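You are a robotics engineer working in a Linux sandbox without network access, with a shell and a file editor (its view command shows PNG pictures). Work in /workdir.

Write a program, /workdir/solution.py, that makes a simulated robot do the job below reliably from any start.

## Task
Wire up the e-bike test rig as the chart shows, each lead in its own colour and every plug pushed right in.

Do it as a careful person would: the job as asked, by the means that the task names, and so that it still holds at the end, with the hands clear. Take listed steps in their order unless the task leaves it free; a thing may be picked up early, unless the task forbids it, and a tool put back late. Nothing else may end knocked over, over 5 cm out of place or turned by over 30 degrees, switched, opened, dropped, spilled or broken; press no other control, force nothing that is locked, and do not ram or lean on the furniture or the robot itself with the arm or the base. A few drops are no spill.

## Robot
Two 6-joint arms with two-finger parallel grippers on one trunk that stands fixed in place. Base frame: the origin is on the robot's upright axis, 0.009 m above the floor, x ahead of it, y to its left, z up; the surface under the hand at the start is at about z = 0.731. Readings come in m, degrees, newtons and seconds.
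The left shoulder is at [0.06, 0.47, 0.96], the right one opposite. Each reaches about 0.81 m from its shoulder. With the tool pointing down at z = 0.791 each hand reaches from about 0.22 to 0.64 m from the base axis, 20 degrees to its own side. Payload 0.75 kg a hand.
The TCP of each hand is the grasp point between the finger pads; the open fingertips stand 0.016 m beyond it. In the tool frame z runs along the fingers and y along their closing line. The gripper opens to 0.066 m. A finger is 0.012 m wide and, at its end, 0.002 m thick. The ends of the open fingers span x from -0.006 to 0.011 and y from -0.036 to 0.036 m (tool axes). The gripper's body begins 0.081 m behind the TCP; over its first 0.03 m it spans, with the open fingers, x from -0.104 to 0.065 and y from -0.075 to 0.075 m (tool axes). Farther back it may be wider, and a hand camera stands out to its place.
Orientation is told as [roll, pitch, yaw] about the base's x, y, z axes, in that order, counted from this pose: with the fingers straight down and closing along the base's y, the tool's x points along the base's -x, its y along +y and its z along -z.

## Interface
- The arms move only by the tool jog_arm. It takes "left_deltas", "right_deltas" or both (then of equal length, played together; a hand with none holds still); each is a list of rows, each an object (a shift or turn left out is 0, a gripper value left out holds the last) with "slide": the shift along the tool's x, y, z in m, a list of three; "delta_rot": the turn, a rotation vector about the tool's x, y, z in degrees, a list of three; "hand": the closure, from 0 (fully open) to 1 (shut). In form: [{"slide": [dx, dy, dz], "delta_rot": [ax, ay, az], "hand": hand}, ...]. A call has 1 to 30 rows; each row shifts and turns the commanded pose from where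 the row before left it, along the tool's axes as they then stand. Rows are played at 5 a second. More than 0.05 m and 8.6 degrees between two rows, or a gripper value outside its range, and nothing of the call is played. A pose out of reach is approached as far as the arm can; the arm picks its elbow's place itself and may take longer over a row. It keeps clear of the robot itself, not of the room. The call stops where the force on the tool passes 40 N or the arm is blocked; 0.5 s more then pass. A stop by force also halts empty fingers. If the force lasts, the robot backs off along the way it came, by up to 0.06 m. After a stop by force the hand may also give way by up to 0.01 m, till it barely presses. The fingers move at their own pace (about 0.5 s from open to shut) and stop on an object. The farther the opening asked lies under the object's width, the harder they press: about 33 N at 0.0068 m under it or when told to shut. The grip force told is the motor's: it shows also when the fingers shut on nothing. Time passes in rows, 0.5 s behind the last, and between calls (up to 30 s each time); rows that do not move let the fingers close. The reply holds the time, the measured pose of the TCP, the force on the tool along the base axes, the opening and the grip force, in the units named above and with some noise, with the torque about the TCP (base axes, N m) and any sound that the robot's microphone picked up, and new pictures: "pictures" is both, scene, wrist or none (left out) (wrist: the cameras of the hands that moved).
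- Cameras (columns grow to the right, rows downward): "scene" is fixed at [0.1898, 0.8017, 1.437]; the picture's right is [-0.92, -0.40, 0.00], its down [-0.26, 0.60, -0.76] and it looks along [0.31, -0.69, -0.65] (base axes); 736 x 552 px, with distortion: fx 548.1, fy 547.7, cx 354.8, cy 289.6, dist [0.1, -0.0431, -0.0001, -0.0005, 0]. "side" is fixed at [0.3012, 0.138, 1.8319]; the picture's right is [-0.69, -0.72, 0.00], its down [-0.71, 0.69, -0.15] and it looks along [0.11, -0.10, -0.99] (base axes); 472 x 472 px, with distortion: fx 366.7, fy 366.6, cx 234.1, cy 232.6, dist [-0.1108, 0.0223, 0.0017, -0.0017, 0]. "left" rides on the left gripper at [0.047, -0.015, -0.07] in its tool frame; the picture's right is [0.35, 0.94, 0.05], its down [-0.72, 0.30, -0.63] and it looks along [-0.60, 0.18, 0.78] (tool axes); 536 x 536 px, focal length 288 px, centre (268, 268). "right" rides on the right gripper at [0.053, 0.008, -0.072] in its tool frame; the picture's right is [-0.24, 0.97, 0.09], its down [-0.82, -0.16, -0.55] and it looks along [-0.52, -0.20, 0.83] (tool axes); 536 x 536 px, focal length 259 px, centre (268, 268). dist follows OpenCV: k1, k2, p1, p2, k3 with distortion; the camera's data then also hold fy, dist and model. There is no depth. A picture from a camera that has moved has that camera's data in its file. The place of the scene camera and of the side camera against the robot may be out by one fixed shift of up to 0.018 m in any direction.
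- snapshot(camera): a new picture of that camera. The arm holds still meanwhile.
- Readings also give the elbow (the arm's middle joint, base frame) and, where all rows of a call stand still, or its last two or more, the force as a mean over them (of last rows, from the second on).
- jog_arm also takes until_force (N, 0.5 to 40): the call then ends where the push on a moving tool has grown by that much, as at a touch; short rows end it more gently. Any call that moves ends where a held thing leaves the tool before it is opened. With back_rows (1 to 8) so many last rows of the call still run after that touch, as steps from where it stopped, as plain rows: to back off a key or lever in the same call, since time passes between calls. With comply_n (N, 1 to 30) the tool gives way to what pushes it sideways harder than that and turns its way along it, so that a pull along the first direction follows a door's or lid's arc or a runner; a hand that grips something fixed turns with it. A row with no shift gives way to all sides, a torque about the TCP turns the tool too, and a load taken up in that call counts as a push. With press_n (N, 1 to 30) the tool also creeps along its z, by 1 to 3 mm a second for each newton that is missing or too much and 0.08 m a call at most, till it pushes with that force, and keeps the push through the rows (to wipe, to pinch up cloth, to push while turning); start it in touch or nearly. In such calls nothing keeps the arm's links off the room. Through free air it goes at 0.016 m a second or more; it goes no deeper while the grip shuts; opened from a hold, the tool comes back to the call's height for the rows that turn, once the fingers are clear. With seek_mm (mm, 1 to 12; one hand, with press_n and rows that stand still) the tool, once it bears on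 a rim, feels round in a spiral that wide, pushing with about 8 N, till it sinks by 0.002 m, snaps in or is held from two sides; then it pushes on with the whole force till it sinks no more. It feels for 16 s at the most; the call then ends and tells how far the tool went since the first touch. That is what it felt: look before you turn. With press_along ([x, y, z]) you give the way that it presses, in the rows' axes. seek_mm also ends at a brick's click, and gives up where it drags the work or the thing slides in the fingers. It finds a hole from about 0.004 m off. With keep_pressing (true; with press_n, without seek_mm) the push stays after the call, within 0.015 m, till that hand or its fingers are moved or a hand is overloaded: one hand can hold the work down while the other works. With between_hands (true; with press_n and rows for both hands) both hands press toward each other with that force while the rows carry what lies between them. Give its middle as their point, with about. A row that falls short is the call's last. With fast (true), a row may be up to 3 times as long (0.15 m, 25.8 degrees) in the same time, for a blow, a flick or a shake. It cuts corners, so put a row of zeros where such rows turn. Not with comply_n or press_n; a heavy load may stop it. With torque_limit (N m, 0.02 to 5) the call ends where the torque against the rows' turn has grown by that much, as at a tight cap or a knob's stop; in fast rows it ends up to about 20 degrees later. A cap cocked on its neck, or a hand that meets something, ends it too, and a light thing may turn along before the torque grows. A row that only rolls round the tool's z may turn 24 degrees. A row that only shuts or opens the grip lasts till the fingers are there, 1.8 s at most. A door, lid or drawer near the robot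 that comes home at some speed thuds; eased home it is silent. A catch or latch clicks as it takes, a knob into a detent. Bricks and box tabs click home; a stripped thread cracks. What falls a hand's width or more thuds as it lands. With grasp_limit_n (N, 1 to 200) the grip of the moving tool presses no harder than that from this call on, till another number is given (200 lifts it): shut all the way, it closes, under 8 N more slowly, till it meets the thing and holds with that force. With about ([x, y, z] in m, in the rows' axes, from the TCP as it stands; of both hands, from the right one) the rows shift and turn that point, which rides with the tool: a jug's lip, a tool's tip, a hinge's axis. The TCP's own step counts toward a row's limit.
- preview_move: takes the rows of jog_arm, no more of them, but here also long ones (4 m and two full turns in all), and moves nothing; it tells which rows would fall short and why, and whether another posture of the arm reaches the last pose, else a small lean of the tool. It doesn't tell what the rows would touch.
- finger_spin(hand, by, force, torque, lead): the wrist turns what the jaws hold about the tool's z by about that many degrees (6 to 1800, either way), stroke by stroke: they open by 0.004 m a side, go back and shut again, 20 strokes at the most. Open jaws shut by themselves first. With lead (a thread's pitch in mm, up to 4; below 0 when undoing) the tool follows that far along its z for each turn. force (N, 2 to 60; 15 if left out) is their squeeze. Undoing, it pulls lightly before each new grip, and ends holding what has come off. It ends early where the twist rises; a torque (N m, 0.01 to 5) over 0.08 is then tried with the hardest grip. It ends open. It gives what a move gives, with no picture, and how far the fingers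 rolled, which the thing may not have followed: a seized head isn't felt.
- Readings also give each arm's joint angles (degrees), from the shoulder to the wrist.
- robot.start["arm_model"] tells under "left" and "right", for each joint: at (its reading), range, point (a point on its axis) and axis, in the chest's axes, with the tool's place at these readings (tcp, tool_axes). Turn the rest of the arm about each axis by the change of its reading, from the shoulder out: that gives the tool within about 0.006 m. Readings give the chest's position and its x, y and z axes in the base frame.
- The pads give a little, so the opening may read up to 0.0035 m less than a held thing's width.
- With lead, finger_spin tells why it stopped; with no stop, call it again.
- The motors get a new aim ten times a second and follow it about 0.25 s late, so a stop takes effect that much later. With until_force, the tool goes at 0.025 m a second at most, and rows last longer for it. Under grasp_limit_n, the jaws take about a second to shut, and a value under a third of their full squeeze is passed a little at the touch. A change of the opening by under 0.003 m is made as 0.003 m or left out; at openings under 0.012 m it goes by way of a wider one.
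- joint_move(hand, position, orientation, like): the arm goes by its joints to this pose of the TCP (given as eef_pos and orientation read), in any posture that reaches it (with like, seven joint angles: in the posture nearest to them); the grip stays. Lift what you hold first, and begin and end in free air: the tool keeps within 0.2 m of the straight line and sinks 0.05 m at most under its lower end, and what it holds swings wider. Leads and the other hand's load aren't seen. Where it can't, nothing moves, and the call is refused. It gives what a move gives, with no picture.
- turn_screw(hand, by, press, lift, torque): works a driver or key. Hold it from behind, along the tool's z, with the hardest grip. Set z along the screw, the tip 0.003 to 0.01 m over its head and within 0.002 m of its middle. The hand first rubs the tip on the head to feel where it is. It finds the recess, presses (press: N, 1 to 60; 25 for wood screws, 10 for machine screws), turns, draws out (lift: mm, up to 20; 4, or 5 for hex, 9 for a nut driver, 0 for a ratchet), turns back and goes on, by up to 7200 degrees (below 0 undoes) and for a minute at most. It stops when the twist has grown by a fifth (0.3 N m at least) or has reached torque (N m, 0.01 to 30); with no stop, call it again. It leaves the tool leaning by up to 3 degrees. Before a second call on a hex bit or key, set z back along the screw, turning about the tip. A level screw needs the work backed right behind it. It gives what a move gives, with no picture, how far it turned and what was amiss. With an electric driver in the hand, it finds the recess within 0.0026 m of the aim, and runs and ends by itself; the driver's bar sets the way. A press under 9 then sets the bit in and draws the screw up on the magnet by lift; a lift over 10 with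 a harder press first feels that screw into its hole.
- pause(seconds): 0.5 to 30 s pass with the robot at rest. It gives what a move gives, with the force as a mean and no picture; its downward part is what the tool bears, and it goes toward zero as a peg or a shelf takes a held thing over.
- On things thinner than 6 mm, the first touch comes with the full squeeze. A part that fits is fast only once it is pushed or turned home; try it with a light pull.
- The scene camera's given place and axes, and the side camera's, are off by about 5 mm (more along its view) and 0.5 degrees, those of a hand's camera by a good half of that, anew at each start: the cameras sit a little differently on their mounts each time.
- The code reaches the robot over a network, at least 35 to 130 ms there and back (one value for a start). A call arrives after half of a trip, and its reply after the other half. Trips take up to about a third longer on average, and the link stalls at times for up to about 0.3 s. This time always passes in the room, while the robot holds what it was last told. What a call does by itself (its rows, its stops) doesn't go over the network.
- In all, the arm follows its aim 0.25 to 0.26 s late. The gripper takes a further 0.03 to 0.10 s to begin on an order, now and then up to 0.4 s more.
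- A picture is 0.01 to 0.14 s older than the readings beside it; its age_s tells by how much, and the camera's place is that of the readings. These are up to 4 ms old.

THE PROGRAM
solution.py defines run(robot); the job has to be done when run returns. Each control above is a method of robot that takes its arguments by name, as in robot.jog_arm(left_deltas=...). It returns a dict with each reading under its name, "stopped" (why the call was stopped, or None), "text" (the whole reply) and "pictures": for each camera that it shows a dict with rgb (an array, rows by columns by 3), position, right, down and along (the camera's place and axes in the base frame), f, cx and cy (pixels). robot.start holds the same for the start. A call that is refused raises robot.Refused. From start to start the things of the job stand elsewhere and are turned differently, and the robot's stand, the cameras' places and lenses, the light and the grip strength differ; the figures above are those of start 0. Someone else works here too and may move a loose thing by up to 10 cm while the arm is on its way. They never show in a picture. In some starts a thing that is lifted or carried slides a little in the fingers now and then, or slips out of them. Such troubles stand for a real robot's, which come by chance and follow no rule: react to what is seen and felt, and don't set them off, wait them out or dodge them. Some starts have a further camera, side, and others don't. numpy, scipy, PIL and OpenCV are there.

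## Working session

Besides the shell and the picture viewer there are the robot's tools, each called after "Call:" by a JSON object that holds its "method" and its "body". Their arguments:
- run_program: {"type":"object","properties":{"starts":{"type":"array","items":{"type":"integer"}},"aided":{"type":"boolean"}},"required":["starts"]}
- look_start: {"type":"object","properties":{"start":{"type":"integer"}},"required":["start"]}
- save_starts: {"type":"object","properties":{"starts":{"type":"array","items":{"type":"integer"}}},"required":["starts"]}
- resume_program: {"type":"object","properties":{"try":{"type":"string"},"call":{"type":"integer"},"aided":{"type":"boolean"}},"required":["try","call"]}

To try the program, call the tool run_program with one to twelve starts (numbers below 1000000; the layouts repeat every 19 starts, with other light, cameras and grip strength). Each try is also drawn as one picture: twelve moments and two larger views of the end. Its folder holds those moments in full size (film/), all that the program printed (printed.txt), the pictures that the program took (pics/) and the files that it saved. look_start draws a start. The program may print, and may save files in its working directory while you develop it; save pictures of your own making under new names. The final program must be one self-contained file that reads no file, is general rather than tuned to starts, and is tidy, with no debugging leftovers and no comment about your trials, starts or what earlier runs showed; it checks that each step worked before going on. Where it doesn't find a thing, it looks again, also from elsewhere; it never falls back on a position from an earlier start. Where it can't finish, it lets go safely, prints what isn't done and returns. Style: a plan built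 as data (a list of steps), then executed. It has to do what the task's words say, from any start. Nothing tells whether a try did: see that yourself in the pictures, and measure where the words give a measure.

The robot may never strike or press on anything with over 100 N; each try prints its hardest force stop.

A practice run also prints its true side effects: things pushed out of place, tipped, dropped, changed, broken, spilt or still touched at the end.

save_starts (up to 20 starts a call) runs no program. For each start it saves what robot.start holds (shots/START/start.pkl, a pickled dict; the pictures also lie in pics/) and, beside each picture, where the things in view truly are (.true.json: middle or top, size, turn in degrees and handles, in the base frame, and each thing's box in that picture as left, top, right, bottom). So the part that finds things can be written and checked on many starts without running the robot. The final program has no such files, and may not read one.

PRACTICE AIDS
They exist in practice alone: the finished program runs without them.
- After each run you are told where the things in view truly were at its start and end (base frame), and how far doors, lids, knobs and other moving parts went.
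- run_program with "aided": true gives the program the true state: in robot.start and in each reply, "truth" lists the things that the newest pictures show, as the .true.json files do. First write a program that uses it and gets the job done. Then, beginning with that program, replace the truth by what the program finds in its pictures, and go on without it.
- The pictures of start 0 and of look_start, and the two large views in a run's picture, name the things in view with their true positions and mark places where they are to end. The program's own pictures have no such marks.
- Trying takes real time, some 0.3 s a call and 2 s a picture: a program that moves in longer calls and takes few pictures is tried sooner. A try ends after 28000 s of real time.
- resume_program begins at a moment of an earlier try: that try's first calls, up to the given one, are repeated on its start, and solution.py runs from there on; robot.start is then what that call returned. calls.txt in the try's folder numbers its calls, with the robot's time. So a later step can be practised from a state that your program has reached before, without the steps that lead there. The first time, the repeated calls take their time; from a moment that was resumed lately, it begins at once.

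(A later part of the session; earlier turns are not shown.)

```bash
cd /workdir && cat src/50_arm.py src/60_cell.py
```

```text
# ---------------------------------------------------------------------- arms

FINGERS_DOWN = np.diag([-1.0, 1.0, -1.0])
FULL_OPENING = 0.066
FINGERTIP = 0.016
JOINT_STIFFNESS = np.array([70, 285, 280, 70, 140, 15])  # N m per radian
TURRET_LEAD = 6.5 * DEG  # with its command farther ahead than this, the turret stalls
JOINT_LEVERAGE = np.array([1, 2.5, 1, 1, 1, 1])  # a degree to spare is worth most at the shoulder


class Choice(namedtuple("Choice", "cost q what", defaults=(np.inf, None, None))):
    """A way to do something: how bad it is, the joint angles that it begins with, and what it is."""

    def plus(self, cost):
        return self._replace(cost=self.cost + cost)


def cheapest(choices):
    return min(choices, key=lambda choice: choice.cost, default=Choice())


def about(axis, angle):
    c, s = np.cos(angle), np.sin(angle)
    if axis is Z:
        return np.array([[c, -s, 0], [s, c, 0], [0, 0, 1]])
    if axis is Y:
        return np.array([[c, 0, s], [0, 1, 0], [-s, 0, c]])
    return np.array([[1, 0, 0], [0, c, -s], [0, s, c]])


def attitude(heading, tilt=0.0, roll=0.0):
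    """The hand with its camera side towards heading, fingertips tilted that way, then rolled."""
    return about(Z, heading) @ about(X, roll) @ about(Y, -tilt) @ np.diag([1.0, -1.0, -1.0])


def flipped(q):
    """The same pose with the wrist turned over and bent the other way."""
    return wrap(q * (1, 1, 1, 1, -1, 1) + np.pi * np.array([0, 0, 0, 1, 0, 1]))


def winding(q0, q1):
    """About how far the hand turns round the vertical from one posture to another."""
    return (q1 - q0) @ (1, 0, 0, -1, 0, -1)


class Linkage:
    """The arm's ideal geometry in the base frame: a turret, two links and a spherical wrist."""

    def __init__(self, start, side):
        model = start["arm_model"][side]
        chest = frame(start["chest position"], start["chest axes"])
        self.shoulder, elbow, wrist = chest(model["point"])[[1, 3, 5]]
        self.upper, self.fore, self.hand = np.linalg.norm(
            np.diff([self.shoulder, elbow, wrist, chest(model["tcp"])], axis=0), axis=1)
        self.crank = np.arctan2(0.06, 0.3)
        sense = np.sign(model["axis"][0][2])
        self.sense = np.array([sense, 1, 1, sense, 1, sense])
        self.low, self.high = np.delete(model["range"], 2, axis=0).T * DEG

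    def angles(self, reading):
        return np.delete(reading, 2) * self.sense * DEG

    def forward(self, q):
        """The tool's pose and the twist that each joint gives it."""
        turret = about(Z, q[0])
        elbow = self.shoulder + turret @ about(Y, q[1] + self.crank)[:, 2] * self.upper
        forearm = turret @ about(Y, q[1] + q[2]) @ about(Z, q[3])
        wrist = elbow + forearm[:, 2] * self.fore
        R = forearm @ about(Y, q[4]) @ about(Z, q[5])
        tool = Pose(wrist + R[:, 2] * self.hand, R)
        axes = np.array([Z, turret[:, 1], turret[:, 1], forearm[:, 2], forearm[:, 1], R[:, 2]])
        levers = tool.p - np.array([self.shoulder, self.shoulder, elbow, wrist, wrist, wrist])
        return tool, np.vstack([np.cross(axes, levers).T, axes.T])

    def inverse(self, pose, near=None):
        """Joint angles for the pose, continuing from near, or else with the wrist bent down."""
        x, y, z = pose.p - pose.R[:, 2] * self.hand - self.shoulder
        cosine = (x * x + y * y + z * z - self.upper ** 2 - self.fore ** 2) / (2 * self.upper * self.fore)
        bend = np.arccos(np.clip(cosine, -1, 1))
        lean = np.arctan2(np.hypot(x, y), z) - np.arctan2(self.fore * np.sin(bend),
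                                                          self.upper + self.fore * np.cos(bend))
        heading = np.arctan2(y, x)
        M = (about(Z, heading) @ about(Y, lean + bend)).T @ pose.R
        q = np.array([heading, lean - self.crank, bend + self.crank, np.arctan2(M[1, 2], M[0, 2]),
                      np.arccos(np.clip(M[2, 2], -1, 1)), np.arctan2(M[2, 1], -M[2, 0])])
        if near is None:
            return q
        return near + min(wrap(q - near), wrap(flipped(q) - near), key=np.linalg.norm)

    def loads(self, q):
        """The torque of the arm's weight about each joint, roughly, less its usual value."""
        tool, J = self.forward(q)
        hand = J[2] - np.cross(J[3:].T, tool.R[:, 2])[:, 2] * (self.hand - 0.09)
        upper, fore = np.sin(q[1] + self.crank), np.sin(q[1] + q[2])
        return np.array([0, 3.8 * upper + 1.3 * fore - 7, 1.3 * fore - 3.5, 0, 0, 0]) - 7.5 * hand

    def room(self, q):
        """How far the joints are from their limits, and the elbow from being nearly straight."""
        spare = np.minimum(q - self.low, self.high - q) * JOINT_LEVERAGE
        return min(spare.min(), q[2] - self.crank - 14 * DEG)

    def strain(self, q):
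        """How awkward the posture is; infinite if it is out of reach."""
        room = self.room(q)
        if room < 5 * DEG:
            return np.inf
        return (max(0.35 - room, 0) / 0.12) ** 2 + (max(0.35 - abs(q[4]), 0) / 0.08) ** 2

    def reach(self, q, point, rounds=4):
        """A posture with the wrist as in q and the TCP at the point, or as near to it as the arm gets."""
        q = q.copy()
        for _ in range(rounds):
            tool, J = self.forward(q)
            J = J[:3, :3] * (1, 1, q[2] > self.crank + 16 * DEG or (point - tool.p) @ (tool.p - self.shoulder) < 0)
            change = np.linalg.solve(J.T @ J + 1e-4 * np.eye(3), J.T @ (point - tool.p))
            q[:3] += change / max(np.abs(change).max() / 0.3, 1)
            q[2] = max(q[2], self.crank + 16 * DEG)
        return q

    def route(self, q0, q1, arch=(0, 0, 0)):
        """Postures that take the TCP straight or in an arch to the second, the wrist turning evenly.

        Where the wrist goes from one bend to the other, it does not turn while it is nearly straight.
        """
        first, last = self.forward(q0)[0].p, self.forward(q1)[0].p
        span = max(np.linalg.norm(last - first) / 0.02, np.abs(q1 - q0).max() / 0.07)
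        parts = np.linspace(0, 1, 2 + int(span * (2 if any(arch) else 1) + np.linalg.norm(arch) / 0.02))
        rises = np.outer(np.sin(np.pi * parts), arch)
        if any(arch):
            parts = np.sin(np.pi / 2 * np.sin(np.pi / 2 * parts) ** 2) ** 2
        knots, wrists = (0, 1), np.array([q0, q1])[:, 3:]
        if q0[4] * q1[4] < 0:
            middle, bend = wrists.mean(axis=0) * (1, 0, 1), np.sign(q0[4]) * 14 * DEG * Y
            knots, wrists = (0, 0.46, 0.54, 1), np.array([q0[3:], middle + bend, middle - bend, q1[3:]])
        path = [q0]
        for t, rise in zip(parts[1:-1], rises[1:]):
            q = np.r_[path[-1][:3], [np.interp(t, knots, angles) for angles in wrists.T]]
            path.append(self.reach(q, first + t * (last - first) + rise))
        return np.array(path + [q1])


class Slack:
    """Learns how far each joint's command must lead it, by its load and direction of travel."""

    def __init__(self):
        self.state = np.zeros((6, 6))
        self.state[:, 2] = np.array([0.17, 0.75, 0.45, 0.1, 0.22, 0.05]) * DEG
        self.size = np.array([0.15, 0.5, 0.4, 0.5, 0.25, 0.2]) * DEG
        self.spread = np.array([np.diag((np.array([1, 1, 0.7, 0.3, 0.2, 0.2]) * size) ** 2)
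                                for size in self.size])

    @staticmethod
    def features(loads, way):
        return np.stack([np.ones(6), loads, way, way * loads, way > 0, way < 0], axis=1)

    def lead(self, loads, way):
        return (self.features(loads, way) * self.state).sum(1)

    def learn(self, loads, way, lead, noise, distance):
        for j, feature in enumerate(self.features(loads, way)):
            drift = (self.size[j] * (0.05 + min(distance, 0.25))) ** 2
            self.spread[j] += np.diag([0, 0, 0, 0, drift, drift])
            surprise = lead[j] - feature @ self.state[j]
            gain = self.spread[j] @ feature
            gain /= max(feature @ gain + noise[j] ** 2, (surprise / 2.5) ** 2)
            self.state[j] += gain * surprise
            self.spread[j] -= np.outer(gain, feature @ self.spread[j])


class Arm:
    """One arm: its readings, its command, and where its hand truly is in the rig frame.

    The truth differs from the readings by errors that are estimated from pictures of the rig:
    the base's place (4), the joints' zeros (6), their sag (6) and the camera's seat (6).
    """

    def __init__(self, start, side):
        self.side, self.sign = side, 1 if side == "left" else -1
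        self.linkage, self.slack, self.palette = Linkage(start, side), Slack(), Palette()
        self.read(start)
        self.command, self.way = self.reading, np.zeros(6)
        self.astray = True  # the command is not known exactly
        self.held = self.taken = None  # the plug in the fingers: in the tool frame, and as it lay
        self.seat = self.reading.inv() @ camera_pose(start["pictures"][side])
        self.rig = Pose()
        self.zeros, self.sag = np.zeros(6), np.zeros(6)
        self.spread = np.diag(np.r_[0.03, 0.03, 0.025, 0.12, 1e-4, 0.015, 0.02, [0.04] * 3,
                                    1e-4, 0.001, 0.002, 0.01, 0.01, 1e-4, [0.004] * 3, [0.006] * 3] ** 2)

    def read(self, reply):
        angles = reply[self.side + "_orientation"]
        self.reading = Pose(reply[self.side + "_eef_pos"],
                            Rotation.from_euler("xyz", angles, degrees=True).as_matrix() @ FINGERS_DOWN)
        self.q = self.linkage.inverse(self.reading, self.linkage.angles(reply[self.side + "_joint angles"]))
        self.width = reply[self.side + "_width"]
        self.force = np.array(reply[self.side + "_contact_force"])

    def error(self, q):
        return self.zeros + self.sag * self.linkage.loads(q)

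    def tool_at(self, q):
        return self.rig.inv() @ self.linkage.forward(q + self.error(q))[0]

    @property
    def tool(self):
        return self.tool_at(self.q)

    def joints_for(self, tool, near=None):
        q = self.linkage.inverse(self.rig @ tool, near)
        return q - self.error(q)

    def postures(self, *tools):
        """For either wrist posture that reaches all these nearby poses: its strain and last joint angles."""
        usual = self.linkage.inverse(self.rig @ tools[0])
        for near in (usual, flipped(usual)):
            if self.linkage.room(near) > 0:
                joints = [self.joints_for(tool, near) for tool in tools]
                strain = max(map(self.linkage.strain, joints)) + 0.7 * (near is not usual)
                if strain < np.inf:
                    yield Choice(strain, joints[-1])

    def give(self, point, force, lift=0.0):
        """How far the joints' commands must lead for this point of the tool to press at the rig's face, and upward.

        What the weak turret lacks, the other joints make up by pressing aslant.
        """
        tool, J = self.linkage.forward(self.q)
        ahead, aside, up = np.c_[self.rig.R.T, np.cross(tool.R @ point, self.rig.R.T)] @ J / JOINT_STIFFNESS
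        lead = force * ahead + lift * up
        return lead + aside * (np.clip(lead[0], -TURRET_LEAD, TURRET_LEAD) - lead[0]) / aside[0]

    def lead(self):
        """How far each joint's command is ahead of it."""
        return self.linkage.inverse(self.command, self.q) - self.q

    def calibrate(self, view, marks, guess=None, learn=True):
        """Place the view by the rig's marks and learn from it. Returns how many marks agree."""
        tool, J = self.linkage.forward(self.q + self.error(self.q))
        camera = tool @ self.seat
        J[:3] -= skew(camera.p - tool.p) @ J[3:]
        by_rig = -np.c_[np.eye(6, 3), np.r_[np.cross(Z, camera.p - self.rig.p), Z]]
        H = np.kron(np.eye(2), self.rig.R.T) @ np.c_[by_rig, J, J * self.linkage.loads(self.q),
                                                     np.kron(np.eye(2), tool.R)]
        prior = self.rig.inv() @ camera
        spread = H @ self.spread @ H.T + np.diag([0.001] * 3 + [0.005] * 3) ** 2 * (1 if learn else 16)
        nearest = min(np.linalg.norm(mark.middle - prior.p) for mark in marks)
        doubt = np.sqrt(np.diag(spread)[:3].max() + np.diag(spread)[3:].max() * nearest ** 2)
        reach = max(min(4 * doubt, 0.036) * view.f / nearest, 10)
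        view.pose = guess or prior
        agree, information = register(view, marks, prior, spread, (reach, 6, 2))
        surprise = view.pose.minus(prior)
        trace("cal", self.side, agree, surprise * MMDEG, float(surprise @ np.linalg.solve(spread, surprise)))
        if agree < 3 or surprise @ np.linalg.solve(spread, surprise) > 8 * agree:
            view.pose = prior
            return 0
        if learn and agree >= 5:
            gain = self.spread @ H.T @ np.linalg.inv(spread)
            change = gain @ surprise
            self.spread -= gain @ (spread - np.linalg.inv(information + np.linalg.inv(spread))) @ gain.T
            self.rig = self.rig.plus(np.r_[change[:3], 0, 0, change[3]])
            self.zeros += change[4:10]
            self.sag += change[10:16]
            self.seat = self.seat.plus(change[16:])
        return agree

    def at_ease(self):
        """The command under which the arm stays where it is and presses on nothing."""
        return self.linkage.forward(self.q + self.slack.lead(self.linkage.loads(self.q), np.zeros(6)))[0]

    def commands(self, path):
        """Commanded poses that take the joints along the path in spite of their friction."""
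        poses = []
        for before, q in zip(path, path[1:]):
            self.way = np.where(np.abs(q - before) > 0.02 * DEG, np.sign(q - before), self.way)
            poses.append(self.linkage.forward(q + self.slack.lead(self.linkage.loads(q), self.way))[0])
        return poses

    def rows(self, poses, pace, least=1e-9):
        """Rows through the commanded poses, each at most pace times as long as an ordinary one.

        The way to each pose counts as at least so many ordinary rows.
        """
        poses = [self.command] + poses
        twists = np.array([b.minus(a) for a, b in zip(poses, poses[1:])])
        lengths = np.maximum(np.linalg.norm(twists[:, :3], axis=1) / 0.049,
                             np.linalg.norm(twists[:, 3:], axis=1) / (8.4 * DEG)).clip(least)
        along = np.r_[0, np.cumsum(lengths)]
        rows = []
        for s in np.linspace(0, along[-1], int(np.ceil(along[-1] / pace)) + 1)[1:]:
            i = min(np.searchsorted(along, s), len(twists)) - 1
            pose = poses[i].plus(twists[i] * (s - along[i]) / lengths[i])
            step = self.command.inv() @ pose
            rows.append({"slide": step.p.tolist(), "delta_rot": (rotvec(step.R) / DEG).tolist()})
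            self.command = pose
        return rows

    def learn_slack(self, path):
        """Compare readings and command after a free move, for the joints that ran steadily to its end."""
        lead = self.lead()
        turned = np.cumsum(np.diff(path, axis=0)[::-1] * self.way < 0, axis=0) > 0
        run = np.abs(np.diff(path, axis=0)[::-1] * ~turned).sum(axis=0)
< truncated lines 304-344 >
..."
    points, shoulder = arm.rig(points), arm.linkage.shoulder
    beyond = np.c_[points[:, 0], np.abs(points[:, 1:])] - TRUNK_CORNER
    turret = np.maximum(apart(points, shoulder), (points - shoulder)[:, 2]) - TURRET_RADIUS
    return np.minimum(np.linalg.norm(beyond.clip(0), axis=1) + beyond.max(axis=1).clip(max=0), turret) - 0.018


def clearance(arm, tool, opening, filled=()):
    """How far the hand is from trunk and rig, from plugs in these sockets and, with its body, from the table."""
    fingers, body = (tool(points) for points in hand_points(opening))
    x, y, z = np.vstack([fingers, body]).T
    gaps = [from_trunk(arm, np.c_[x, y, z])] + [np.maximum(front - x, z - top) for front, top in RIG_STEPS]
    gaps += [np.max([-0.045 - x, np.abs(y - socket) - 0.008, z - 0.008], axis=0) for socket in filled]
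    return min(np.min(gaps), body[:, 2].min() - TABLE_Z - 0.012)


def straight_path(arm, poses):
    """Postures along straight lines through the poses."""
    path = [arm.q]
    for pose in poses:
        q = arm.joints_for(pose, path[-1])
        if arm.linkage.room(q) < 0:
            raise Setback(f"the {arm.side} arm cannot reach there")
        path.extend(arm.linkage.route(path[-1], q)[1:])


class Cell:
    """The robot at the rig. Poses are those of the hand's TCP in the rig frame."""

    def __init__(self, robot):
        self.robot = robot
        self.arms = [Arm(robot.start, side) for side in ("left", "right")]
        self.marks = []
        self.filled = {}  # for the y of each socket that holds a plug, its colour
        self.snap, self.latched = False, set()  # whether a snap has been heard; the sockets that gave one
        self.leads = np.full(GRID.shape[:2], -1)  # the lead colour last seen at each point of the table
        self.hints = {}  # for each colour, the y at which to look first for its plugs
        self.picks = []  # the step and the choice of every pick so far
        self.troubles = {}  # for each step of the plan, its last setback

    def anchors(self, colour):
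        """Where the lead's cord leaves those of its plugs that are in sockets, as seen from above."""
        return [np.array([-0.045, y, LYING_Z]) for y in self.filled if self.filled[y] == colour]

    def note(self, reply):
        for arm in self.arms:
            arm.read(reply)
        self.snap |= "snap" in str(reply.get("heard"))
        return reply

    def resync(self, arm):
        """Make the arm's command known again, by ordering it outright to where it stands."""
        pose = arm.at_ease()
        angles = Rotation.from_matrix(pose.R @ FINGERS_DOWN).as_euler("xyz", degrees=True)
        with suppress(self.robot.Refused):
            self.note(self.robot.joint_move(hand=arm.side, position=pose.p.tolist(), orientation=angles.tolist(),
                                            like=np.insert(arm.q * arm.linkage.sense / DEG, 2, 0).tolist()))
            arm.command, arm.astray = pose, False

    def play(self, arm, rows, look=False, **options):
        """Play the arm's rows. Returns the last reply."""
        for first in range(0, len(rows), 30):
            options[arm.side + "_deltas"] = rows[first:first + 30]
            options["pictures"] = "wrist" if look and first + 30 >= len(rows) else "none"
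            reply = self.note(self.robot.jog_arm(**options))
            if reply["stopped"] or "out of reach" in reply["text"]:
                arm.command, arm.astray = arm.reading if reply["stopped"] else arm.at_ease(), True
                raise Snag(f"a move was cut short ({reply['stopped'] or 'out of reach'})")
        return reply

    def follow(self, arm, path, pace=1.0, opening=None, look=False):
        """Take the arm through the postures in free air; with look, return the view from the last."""
        swings = np.abs(np.diff(path, axis=0)).max(axis=1) / (11 * DEG) + 1e-9
        rows = arm.rows(arm.commands(path), pace, swings) + [STILL] * (2 if look else 1)
        if opening is not None:
            rows.insert(0, {"hand": closure(opening)})
        reply = self.play(arm, rows, look, fast=pace > 1)
        miss = np.linalg.norm(arm.tool.p - arm.tool_at(path[-1]).p)
        if miss > 0.04 or np.abs(arm.q - path[-1]).max() > 45 * DEG:
            arm.command, arm.astray = arm.at_ease(), True
            self.resync(arm)
            raise Snag(f"the {arm.side} arm did not follow")
        arm.learn_slack(path)
        return self.view(arm, reply) if look else None

    def move(self, arm, *poses, **manner):
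        """Take the hand straight through poses that are close by."""
        return self.follow(arm, straight_path(arm, poses), **manner)

    def view(self, arm, reply, learn=True):
        view = View(reply["pictures"][arm.side], arm.tool @ arm.seat, arm.seat, arm.palette)
        if self.marks:
            view.agree = arm.calibrate(view, self.marks, learn=learn)
            arm.palette.learn(view)
            view.rgb /= arm.palette.white
        keep(arm.side, (view.pose.p, view.pose.R)); keep("looks", (arm.seat.p, arm.seat.R, arm.palette.white, arm.palette.hues))
        return view

    def fly(self, arm, q, pace=2.0, tries=3, **manner):
        """Take the hand to a posture by a way that keeps clear of the table and the rig.

        From one low place to another a plug goes in an arch, so that its cord passes over the others.
        """
        if from_trunk(arm, arm.tool(np.vstack(hand_points(arm.width)))).min() < 0:
            self.move(arm, arm.tool.shifted(0.025 * direction(arm.q[0]) @ arm.rig.R + 0.005 * Z), pace=0.3)
        if arm.tool.p[2] < CARRY_Z - 0.005:
            self.move(arm, arm.tool.shifted((CARRY_Z + 0.012 - arm.tool.p[2]) * Z), pace=0.5)
        if arm.astray:
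            self.resync(arm)
        start, end = arm.tool.p, arm.tool_at(q).p
        usual = min(0.5 * apart(start, end), 0.1) if arm.held and max(start[2], end[2]) < 0.1 else 0
        arches = usual * Z, 0.03 * Z, 0.07 * Z, 0.14 * Z, 0.08 * Z + 0.05 * X, 0.14 * Z + 0.1 * X
        path = max((arm.linkage.route(arm.q, q, arm.rig.R @ arch) for arch in arches),
                   key=lambda path: min(0.015, *(clearance(arm, arm.tool_at(q), arm.width, self.filled)
                                                 for q in path)))
        try:
            return self.follow(arm, path, pace, **manner)
        except Setback:
            if tries > 1 and abs(arm.q[4]) < 8 * DEG:  # the wrist has stuck where it is straight
                return self.fly(arm, q, 0.9 * pace, tries - 1, **manner)
            raise

    def rest(self, arm):
        """Let the hand wait high up in front of its own shoulder."""
        pose = Pose(arm.linkage.shoulder + (0.3, -0.04 * arm.sign, 0.02), FINGERS_DOWN)
        if np.linalg.norm(arm.reading.p - pose.p) > 0.05:
            self.fly(arm, arm.linkage.inverse(pose))

    def travel(self, arm, choice, **manner):
        """Fly to the chosen posture, with the other hand out of the way."""
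        if choice.cost == np.inf:
            raise Setback(f"the {arm.side} arm cannot reach there")
        self.rest(self.arms[arm is self.arms[0]])
        return self.fly(arm, choice.q, **manner)

    def look_at(self, target, ray, distance, headings, arms=None, inward=12 * DEG):
        """Look at the target along about this ray, with the arm that does so most easily.

        The line of sight leans inward from the fingers' direction, towards their tips.
        """
        def choices(distance):
            sight = about(Y, -inward) @ Z
            for heading, tilt, roll in product(headings, range(-70, 51, 10), (-30, -15, 0, 15, 30)):
                R = attitude(heading * DEG, tilt * DEG, roll * DEG)
                askew = np.arccos(min(R @ sight @ unit(np.array(ray)), 1)) / DEG
                for arm in (arms or self.arms) if askew < 40 else ():
                    pose = Pose(target - R @ (distance * sight + arm.seat.p), R)
                    q = arm.joints_for(pose)
                    if clearance(arm, pose, FULL_OPENING) > 0.035:
                        cost = 0.4 * arm.linkage.strain(q) + (askew / 12) ** 2 + 0.3 * np.abs(q - arm.q).max()
                        yield Choice(cost, q, arm)

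        for stretch in (1, 1.3, 1.7):
            best = cheapest(choices(stretch * distance))
            if best.cost < np.inf:
                return self.travel(best.what, best, look=True, opening=FULL_OPENING)
        raise Setback("no hand can look there")


# -------------------------------------------------------------------- survey

def find_rig(cell):
    """Find the rig with one hand's camera, and give both arms that first idea of its place."""
    outlooks = (0.17, 0), (0.31, 0), (0.45, 44), (0.05, 0), (0.45, 0), (0.36, 44), (0.36, 22)
    for tilt, (y, outward), arm in product((-42, -30), outlooks, cell.arms):
        heading, agree = outward * DEG * arm.sign, 0
        pose = Pose((0.36, y * arm.sign, 0.94), attitude(np.pi + heading, tilt * DEG))
        with suppress(Setback):
            view = cell.travel(arm, cheapest(arm.postures(pose)), look=True)
            rig, agree = spot_rig(view, heading)
        trace("spot", arm.side, agree)
        if agree >= 17:
            for each in cell.arms:
                each.rig = Pose(rig.p, about(Z, rotvec(rig.R)[2]))
            cell.marks = controller_marks() + socket_marks()
            arm.calibrate(view, cell.marks, guess=rig.inv() @ view.pose)
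            return
    raise Setback("the rig was not found")


def read_labels(cell):
    """The names on the port blocks, from left to right."""
    fixed, legend = controller_marks() + socket_marks(), Legend(PORT_NAMES)
    cell.marks = fixed + [mark for name, y in product(PORT_NAMES, BLOCK_Y)
                          for mark in label_marks(name, y, len(name))]
    for y, distance in ((0.2, 0.3), (0.26, 0.24), (0.14, 0.34)):
        for side in (1, -1):
            with suppress(Setback):
                view = cell.look_at((0, y * side, 0.01), (1, 0, -1), distance, [155, 180, 205])
                if view.agree:
                    legend.add(label_scores(view))
        trace("labels", legend.reading(), np.sort(legend.scores)[:, -2:])
        if legend.reading():
            cell.marks = fixed + [mark for name, y in zip(legend.reading(), BLOCK_Y)
                                  for mark in label_marks(name, y, 2)]
            return legend.reading()
    raise Setback("the port labels could not be read")


def read_chart(cell):
    """The lead colour and the port name for each of the controller's sockets."""
    legends = Legend(COLOURS), Legend(PORT_NAMES)
    for y, up in ((0.02, 0.02), (0.02, -0.05), (0.02, 0.08), (-0.08, 0), (0.12, 0), (-0.08, 0.08), (0.12, -0.08)):
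        with suppress(Setback):
            view = cell.look_at(CHART_MIDDLE + y * Y + up * CHART_UP, (1, 0, -0.35), 0.48, range(150, 211, 15))
            for legend, scores in zip(legends, chart_scores(view)):
                legend.add(scores)
                trace("chart", legend.reading(), np.sort(legend.scores)[:, -2:])
        if all(legend.reading() for legend in legends):
            return list(zip(*(legend.reading() for legend in legends)))
    raise Setback("the chart could not be read")


def tune(cell, arm):
    """Look at the rig with the hand turned several ways, to learn how its camera truly sits."""
    y = np.clip(arm.rig.inv()(arm.linkage.shoulder)[1] * arm.sign - 0.3, 0.22, 0.33) * arm.sign
    for distance, headings in ((0.3, [160, 180, 200]), (0.19, [-90, -60, 60, 90]), (0.19, [-20, 0, 20])):
        with suppress(Setback):
            cell.look_at((0, y, 0.01), (0.5, 0, -1), distance, headings, [arm])


def loose_plugs(cell, view):
    """The plugs that lie loose in this view. Also notes where the leads run."""
    top, shown = top_view(view)
    names = np.where(shown, view.palette.names(top), -1)
    cell.leads = np.where(shown & past_fingers(view, GRID) | (names >= 0), names, cell.leads)
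    plugs = [plug for plug in lying_plugs(view, names, top.max(axis=2))
             if all(apart(view.on_level(view.project(plug.middle), 0), plugged(colour, y).middle) > 0.018
                    for y, colour in cell.filled.items() if colour == plug.colour)]
    trace("loose", *[f"{p.colour}({p.middle[0]*1e3:.0f},{p.middle[1]*1e3:.0f},{p.middle[2]*1e3:.1f},{p.heading/DEG:.0f},{p.axis[2]/DEG:.0f},{p.share*100:.0f}%)" for p in plugs])
    keep("loose", [tuple(p) for p in plugs])
    return plugs


def look_at_table(cell, y, x=-0.135, ray=-Z, distance=0.34):
    return loose_plugs(cell, cell.look_at((x, y, TABLE_Z), ray, distance, (-20, 0, 20, 160, 180, 200), inward=22 * DEG))


def cord_ends(cell, colour):
    """Where the lead was last seen to end, away from its socket: guesses at a plug that cannot be made out."""
    own = np.uint8((cell.leads == COLOURS.index(colour)) & OPEN_TABLE)
    _, pieces = cv2.connectedComponents(cv2.dilate(own, disc(25)))
    own &= np.bincount(pieces.ravel(), own.ravel())[pieces] > 150
    points = GRID[::4, ::4][cv2.dilate(own, disc(5))[::4, ::4] > 0]
    ends = []
    for point in points:
        near = points[apart(points, point) < 0.04]
        if len(near) > len(points) / 25 and all(apart(point, anchor) > 0.06 for anchor in cell.anchors(colour)):
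            ends.append((point, point - near.mean(axis=0)))
    plugs = []
    for point, outward in sorted(ends, key=lambda end: -np.linalg.norm(end[1])):
        if np.linalg.norm(outward) > 0.012 and all(apart(point, plug.middle) > 0.03 for plug in plugs):
            plugs.append(Plug(colour, point - 0.005 * unit(outward), unit(outward)))
    return plugs


def hangs_over(plug):
    """Whether this is just the point where a cord goes over the table's edge."""
    return not plug.share and from_edge(plug.middle) < 0.02


def find_plugs(cell, colour):
    """Look for the lead's loose plugs, first where they are likely to be, then from elsewhere."""
    hint = np.clip(cell.hints.get(colour, 0), -0.32, 0.32)
    places = sorted((hint, -0.3, -0.1, 0.1, 0.3), key=lambda y: abs(y - hint) + (0 < abs(y - hint) < 0.08))
    count, plugs = 2 - len(cell.anchors(colour)), []
    cell.leads[cell.leads == COLOURS.index(colour)] = -1
    for sight in ((-0.135, 0.1 * X - Z, 0.34), (-0.12, 0.45 * X - Z, 0.25), (-0.23, -0.2 * X - Z, 0.28)):
        for y in places:
            with suppress(Setback):
                seen = look_at_table(cell, y, *sight)
                plugs = distinct(plugs + [plug for plug in seen if plug.colour == colour])[:count]
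            if sum(plug.share > 0.7 for plug in plugs) == count:
                break
        if plugs:
            return plugs
    ends, tried = cord_ends(cell, colour), [choice.what.plug.middle for _, choice in cell.picks[-6:]]
    if not ends:
        raise Setback(f"no loose {colour} plug was found")
    return [min(ends, key=lambda end: sum(apart(end.middle, place) < 0.03 for place in tried) - 1.5 * hangs_over(end))]
```

```bash
cd /workdir && sed -n 296,309p src/50_arm.py && sed -n 1,42p src/60_cell.py && cat src/40_plugs.py
```

```text
            self.command = pose
        return rows

    def learn_slack(self, path):
        """Compare readings and command after a free move, for the joints that ran steadily to its end."""
        lead = self.lead()
        turned = np.cumsum(np.diff(path, axis=0)[::-1] * self.way < 0, axis=0) > 0
        run = np.abs(np.diff(path, axis=0)[::-1] * ~turned).sum(axis=0)
        steady = run > np.where(turned[-1], 3 * DEG, 0.15 * DEG)
        noise = 0.1 * self.slack.size + 0.05 * DEG * np.array([0, 0, 0, 1, 0, 1]) / max(np.sin(self.q[4]), 0.05)
        self.slack.learn(self.linkage.loads(self.q), self.way, lead, np.where(steady, noise, np.inf),
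                         np.abs(path[-1] - path[0])[:3].max())
        keep("slack" + self.side, (self.q.copy(), lead, self.way * steady))
        trace("slack", self.side, "lead", lead / DEG, "way", "".join("-0+"[int(w) + 1] for w in self.way * steady), "miss", self.linkage.forward(self.q)[0].minus(self.linkage.forward(path[-1])[0]) * MMDEG)


# -------------------------------------------------------- moving and looking

STILL = {"slide": [0, 0, 0]}
CARRY_Z = 0.032
TRUNK_CORNER = (0.175, 0.612, 0.84)  # of its top, in the base frame
TURRET_RADIUS = 0.1


class Setback(Exception):
    """Something did not work this time."""


class Snag(Setback):
    """The hand was held up on its way."""


def closure(opening):
    return float(np.clip(1 - opening / FULL_OPENING, 0, 1))


@lru_cache(64)
def hand_points(opening):
    """Points on the hand in tool axes: the fingers' edges, then the gripper's body and camera."""
    fingers = [(0.001 + edge * (0.007 + 0.25 * back), side * (opening / 2 + outer * (0.002 + 0.41 * back)),
                FINGERTIP - back)
               for back in np.linspace(0, 0.097, 13) for edge in (-1, 1) for side in (-1, 1) for outer in (0, 1)]
    body = list(product(np.linspace(-0.104, 0.065, 9), (-0.03, -0.01, 0.01, 0.03), (-0.081, -0.125)))
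    camera = list(product((0.035, 0.075), (-0.035, 0.035), (-0.07, -0.1)))
    return np.array(fingers), np.array(body + camera)


def from_trunk(arm, points):
    """How far the points are from the room that the robot keeps free round its trunk."""
    points, shoulder = arm.rig(points), arm.linkage.shoulder
    beyond = np.c_[points[:, 0], np.abs(points[:, 1:])] - TRUNK_CORNER
    turret = np.maximum(apart(points, shoulder), (points - shoulder)[:, 2]) - TURRET_RADIUS
    return np.minimum(np.linalg.norm(beyond.clip(0), axis=1) + beyond.max(axis=1).clip(max=0), turret) - 0.018


def clearance(arm, tool, opening, filled=()):


# --------------------------------------------------------------------- plugs

COLOURS = ("red", "orange", "yellow", "green", "blue", "purple")
HUES = np.array([2, 25, 49, 126, 223, 284])  # degrees
HUE_DRIFT = np.array([1, 0.6, 0.35, 0, 0, 0])  # cameras differ most in their reds
BODY_LENGTH, BODY_RADIUS, BODY_CHAMFER = 0.0281, 0.0065, 0.001
PIN_LENGTH, BOOT_LENGTH, CORD_RADIUS = 0.010, 0.010, 0.0017
LYING_Z = TABLE_Z + BODY_RADIUS
GRID_STEP = 0.001
GRID = (-0.34, -0.5, LYING_Z) + GRID_STEP * np.dstack([*np.mgrid[:340, :1000], np.zeros((340, 1000))])


def from_edge(points):
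    """How far inside the table's near and side edges the points surely are."""
    return np.minimum(points[..., 0] + 0.29, 0.41 - np.abs(points[..., 1]))


OPEN_TABLE = (from_edge(GRID) > 0) & (GRID[..., 0] < -0.02)


class Plug(namedtuple("Plug", "colour middle axis share", defaults=[0.0])):
    """A plug: the middle of its coloured body, the direction of its pin, and how much of its edge was seen."""

    @property
    def heading(self):
        return np.arctan2(self.axis[1], self.axis[0])

    @property
    def shoulder(self):
        return self.middle + self.axis * BODY_LENGTH / 2

    @property
    def tip(self):
        return self.shoulder + self.axis * PIN_LENGTH

    def moved(self, pose):
        return self._replace(middle=pose(self.middle), axis=pose.R @ self.axis)

    def shifted(self, shift):
        return self._replace(middle=self.middle + shift)


def apart(a, b):
    """The distance between points as seen from above."""
    return np.linalg.norm((a - b)[..., :2], axis=-1)


def clearest(plugs):
    return max(plugs, key=lambda plug: plug.share)


def distinct(plugs):
    """The clearest sighting of each plug, the best first."""
    kept = []
    for plug in sorted(plugs, key=lambda plug: -plug.share):
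        if all(apart(plug.middle, other.middle) > 0.011 for other in kept):
            kept.append(plug)
    return kept


def on_grid(image, points):
    """The values of a top view at a two-dimensional array of points."""
    return sample(np.float32(image), (points - GRID[0, 0])[..., 1::-1] / GRID_STEP)


def plugged(colour, y, depth=PIN_LENGTH):
    """A plug whose pin is this deep in the socket at y."""
    return Plug(colour, np.array([depth - PIN_LENGTH - BODY_LENGTH / 2, y, 0]), X)


def hues_of(rgb, least_saturation=0.42):
    """The pixels' hues; not a number where they are too dull for a lead."""
    hue, saturation, value = cv2.split(cv2.cvtColor(np.float32(rgb), cv2.COLOR_RGB2HSV))
    return np.where((saturation > least_saturation) & (saturation * value > 24), hue, np.nan)


def hue_gaps(hues, others):
    return np.abs((np.subtract.outer(hues, others) + 180) % 360 - 180)


class Palette:
    """Learns how a camera shows the grey table and the plugs on it."""

    def __init__(self):
        self.greys, self.counts = [], np.full(360, 0.01)
        self.white, self.hues = np.ones(3, np.float32), HUES

    def learn(self, view):
        pixels = view.project(GRID)
        top, shown = sample(view.rgb, pixels) + 1, OPEN_TABLE & view.inside(pixels) & past_fingers(view, GRID)
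        if shown.mean() < 0.02:
            return
        self.greys.append(np.median(top[shown] / top[shown].mean(axis=1, keepdims=True), axis=0))
        self.white = np.median(self.greys, axis=0)
        hues = hues_of(top / self.white, 0.55)
        bodies = cv2.erode(np.uint8(shown & np.isfinite(hues)), disc(9)) > 0
        self.counts += np.histogram(hues[bodies], 360, (0, 360))[0] / max(bodies.sum() / 300, 1)
        drifts = np.arange(-13, 14)
        options = HUES + np.outer(drifts, HUE_DRIFT)
        support = np.exp(-(hue_gaps(options, np.arange(360) + 0.5) / 7) ** 2) @ self.counts
        self.hues = options[np.argmax(np.sqrt(support[:, HUE_DRIFT > 0]).sum(axis=1) * (1 - (drifts / 30) ** 2))]

    def names(self, rgb):
        """For each pixel the index of the lead colour that it has, or -1."""
        gaps = hue_gaps(hues_of(rgb), self.hues)
        return np.where(gaps.min(-1) < 36, gaps.argmin(-1), -1)


def chroma_of(view, plug):
    """How strongly each pixel has the plug's own colour, and not that of another lead."""
    index = COLOURS.index(plug.colour)
    body = view.colours(plug.middle + np.outer(np.linspace(-0.012, 0.012, 15), plug.axis))
    body = body[view.palette.names(body) == index]
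    if not len(body):
        return np.zeros_like(view.grey)
    own = unit(np.median(body - body.mean(axis=1, keepdims=True), axis=0))
    leeway = np.tan(np.sort(hue_gaps(HUES[index], HUES))[1] * DEG / 2)
    strength, stray = view.rgb @ own, np.abs(view.rgb @ np.cross(own, unit(np.ones(3))))
    return np.float32(strength - np.clip(4 * (stray - leeway * strength - 3), 0, np.maximum(strength, 0)))


def outline(view, plug):
    """Points round the body's outline in this view, and the outline's normals in the picture."""
    side = unit(np.cross(plug.axis, plug.middle - view.pose.p))
    angles = np.linspace(0, 2 * np.pi, 40, endpoint=False)[:, None]
    ring = np.cos(angles) * side + np.sin(angles) * np.cross(plug.axis, side)
    points = np.vstack([plug.middle + plug.axis * end * (BODY_LENGTH / 2 - cut)
                        + ring * (BODY_RADIUS - BODY_CHAMFER + cut)
                        for end in (-1, 1) for cut in (0, BODY_CHAMFER)])
    hull = cv2.convexHull(np.float32(view.project(points)), returnPoints=False).ravel()
    points = points[np.r_[hull, hull[0]]]
    edges = np.diff(view.project(points), axis=0)
    along = np.r_[0, np.cumsum(np.linalg.norm(edges, axis=1))]
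    places = np.interp((np.arange(72) + 0.5) / 72 * along[-1], along, np.arange(len(along)))
    i, part = places.astype(int), places[:, None] % 1
    return points[i] * (1 - part) + points[i + 1] * part, unit(edges[i, ::-1] * (1, -1))


def upper_edges(view, plug):
    """Like outline, but along the near rims of the body's ends, whose curves tell its pitch."""
    side = unit(np.cross(plug.axis, plug.middle - view.pose.p))
    angles = np.linspace(-1.05, 1.05, 20)[:, None]
    rim = (np.sin(angles) * side + np.cos(angles) * np.cross(plug.axis, side)) * (BODY_RADIUS - 0.0004)
    flank = np.linspace(1, -1, 20)[:, None] * plug.axis * (BODY_LENGTH / 2 - BODY_CHAMFER)
    end, flanks = plug.axis * BODY_LENGTH / 2, side * BODY_RADIUS
    lines = plug.middle + np.array([end + rim, flanks + flank, rim[::-1] - end, -flanks - flank])
    normals = unit(np.gradient(view.project(lines), axis=1)[..., ::-1] * (-1, 1))
    return lines.reshape(-1, 3), normals.reshape(-1, 2)


def find_edges(chroma, pixels, normals, reach):
    """How far along each normal the colour ends, and whether it ends clearly there."""
    steps = np.arange(-2 * reach - 5, 2 * reach + 6) / 2
    profile = sample(chroma, pixels[:, None] + steps[:, None] * normals[:, None])
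    inner, outer = np.maximum(profile[:, :-6], 0), np.maximum(profile[:, 6:], 0)
    contrast = (inner - outer) / (inner + outer + 8)
    slope = profile[:, 2:-4] - profile[:, 4:-2]
    each = np.arange(len(pixels))
    best = (slope * np.maximum(contrast, 0) ** 2)[:, 2:-2].argmax(axis=1) + 2
    best += np.array([slope[each, best + k] for k in (-1, 0, 1)]).argmax(axis=0) - 1
    place = steps[best + 3] + vertex(*(slope[each, best + k] for k in (-1, 0, 1))) / 2
    return place, contrast[each, best] > 0.3


def fit_plug(view, plug, spread, reach, edges=outline):
    """Fit the body's outline, starting at most reach metres off.

    The spread tells how far the plug may differ from the given one: along its axis, sideways,
    upward, in heading and in pitch.
    """
    chroma = chroma_of(view, plug)
    side = unit(np.cross(Z, plug.axis))
    axes = np.array([plug.axis, side, np.cross(plug.axis, side)])
    stiffness = np.diag(np.array(spread) ** -2.0)
    state, fitted = np.zeros(5), plug
    first = max(reach * view.f / view.local(plug.middle)[2], 2)
    for pixel_reach in np.ceil(np.geomspace(min(first, 40), 2, 5)).astype(int):
        points, normals = edges(view, fitted)
        pixels = view.project(points)
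        miss, clear = find_edges(chroma, pixels, normals, pixel_reach)
        clear &= view.inside(pixels)
        by_shift = -np.einsum("ni,nij->nj", normals, pixel_jacobian(view, points)[:, :, :3]) @ axes.T
        levers = (points - fitted.middle) @ axes.T
        J = np.c_[by_shift, by_shift[:, 1:] * levers[:, :1] - by_shift[:, :1] * levers[:, 1:]]
        wanted, weight = miss + J @ state, clear * 1.0
        for tolerance in np.geomspace(pixel_reach, max(0.15 * pixel_reach, 0.6), 6):
            state = np.linalg.solve(J.T * weight @ J + 0.5 ** 2 * stiffness, J.T * weight @ wanted)
            miss = wanted - J @ state
            weight = clear / (1 + (miss / tolerance) ** 2) ** 2
        fitted = Plug(plug.colour, plug.middle + state[:3] @ axes, unit(plug.axis + state[3:] @ axes[1:]))
    return fitted._replace(share=np.mean(clear & (np.abs(miss) < 1)))


def top_view(view):
    """The table as seen from above: its colours, and where the view shows it."""
    pixels = view.project(GRID)
    top = cv2.GaussianBlur(sample(view.rgb, pixels), (0, 0), 0.7)
    return top, view.inside(pixels) & (unit(GRID - view.pose.p)[..., 2] < -0.5)


def disc(width):
    return cv2.getStructuringElement(cv2.MORPH_ELLIPSE, (width, width))


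def lying_plugs(view, names, light):
    """The plugs that lie on the table, given the lead colours and the brightness of its top view."""
    found = []
    for index, colour in enumerate(COLOURS):
        own = cv2.morphologyEx(np.uint8(names == index), cv2.MORPH_CLOSE, disc(3))
        covered = cv2.morphologyEx(own, cv2.MORPH_CLOSE, disc(11)) & cv2.dilate((names >= 0) & ~own, disc(3))
        count, blobs = cv2.connectedComponents(cv2.morphologyEx(own | covered, cv2.MORPH_OPEN, disc(9)))
        for blob in (blobs == number for number in range(1, count)):
            if 70 < own[blob].sum() < 1300:
                found += [fit_lying(view, rough)
                          for rough in rough_plugs(colour, GRID[blob], np.maximum(own, 0.8 * covered), light)]
    return distinct(plug for plug in found
                    if plug.share > (0.45 if from_edge(plug.middle) > 0 else 0.6)
                    and -0.016 < plug.middle[2] - LYING_Z < 0.03
                    and (plug.share > 0.85 and abs(plug.axis[2]) < 0.05 or plausible(view, plug)))


def past_fingers(view, points):
    """Which points the view shows beyond the fingertips, where the fingers cannot hide them."""
    edge = view.tool((0.0105, 0, FINGERTIP)) - view.pose.p
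    return (points - view.pose.p) @ np.cross(view.tool.R[:, 1], edge) > 0


def plausible(view, plug):
    """Whether the fitted plug has a solid body and a boot, and is not cut off by a finger or the picture's edge."""
    def colours(points):
        rgb = view.colours(plug.middle + points)
        return view.palette.names(rgb), rgb.max(axis=2)

    own, half = COLOURS.index(plug.colour), BODY_LENGTH / 2
    axes = np.array([plug.axis, unit(np.cross(plug.axis, plug.middle - view.pose.p))])
    ring = np.clip(0.022 * direction(np.arange(24) * 15 * DEG)[:, :2], (-0.02, -0.012), (0.02, 0.012)) @ axes
    body, _ = colours(np.array(list(product(np.linspace(-0.8, 0.8, 7) * half, np.linspace(-0.004, 0.004, 5)))) @ axes)
    boot, boot_light = colours(np.outer(half + np.linspace(0.3, 0.9, 4) * BOOT_LENGTH, -plug.axis))
    around, light = colours(ring)
    dark = (around < 0) & (light < 0.42 * np.percentile(view.rgb.max(axis=2), 75))
    return (np.mean(body == own) > 0.5 and np.mean(body >= 0) > 0.8
            and np.any((boot != own) & ((boot_light < 0.7 * np.median(light)) | (boot >= 0)))
            and np.mean(dark & ~past_fingers(view, plug.middle + ring)) < 0.2
            and view.inside(view.project(plug.middle + ring)).all())


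def rough_plugs(colour, points, mask, light):
    """The one or two placings that fit of a coloured body with a dark boot and a cord over a patch of colour."""
    half = BODY_LENGTH / 2
    body = list(product(np.linspace(0.002 - half, half - 0.002, 7), (-0.0045, 0, 0.0045)))
    beside = (list(product(np.linspace(-half, half, 5), (-0.0095, 0.0095)))
              + list(product((-half - 0.004, half + 0.004), (-0.005, 0, 0.005))))
    boot = np.array(list(product((-0.001, 0.001), repeat=2))) - (half + BOOT_LENGTH / 2, 0)
    cord = np.array(list(product((-0.003, -0.006), (-0.002, 0, 0.002)))) - (half + BOOT_LENGTH, 0)
    middles, axes = points[::3], direction(np.arange(0, 360, 7.5) * DEG)

    def mean_over(image, pattern):
        places = middles[:, None] + (np.array(pattern) @ np.stack([axes, np.cross(Z, axes)], axis=1)).reshape(-1, 3)
        return on_grid(image, places).reshape(len(middles), len(axes), -1).mean(axis=-1)

    shape = mean_over(mask, body) - mean_over(mask, beside)
    rear, front = mean_over(light, boot), mean_over(light, -boot)
    booted = (front - rear) / (front + rear + 1) + mean_over(mask, cord) - mean_over(mask, -cord)
    for _ in range(2):
        i, j = np.unravel_index((shape + 0.3 * booted).argmax(), shape.shape)
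        if shape[i, j] > 0.5 and booted[i, j] > 0.2:
            yield Plug(colour, middles[i], axes[j])
        shape[(np.abs((middles - middles[i]) @ np.cross(Z, axes[j])) < 0.01) & (apart(middles, middles[i]) < 0.022)] = -1


def fit_lying(view, rough):
    """Fit a plug that lies flat, unless its cord clearly tips it onto one end."""
    flat = fit_plug(view, rough, (0.01, 0.01, 0.002, 0.3, 0.003), 0.003)
    if flat.share > 0.75:
        return flat
    tipped = clearest(fit_plug(view, Plug(rough.colour, view.on_level(view.project(rough.middle), LYING_Z + rise),
                                          unit(rough.axis + slope * Z)), (0.01, 0.01, 0.0003, 0.3, 0.03), 0.003)
                      for slope, rise in ((-0.7, 0.01), (-0.4, 0.005), (0.35, 0.007)))
    return tipped if tipped.share > max(flat.share + 0.15, 0.65) else flat
```

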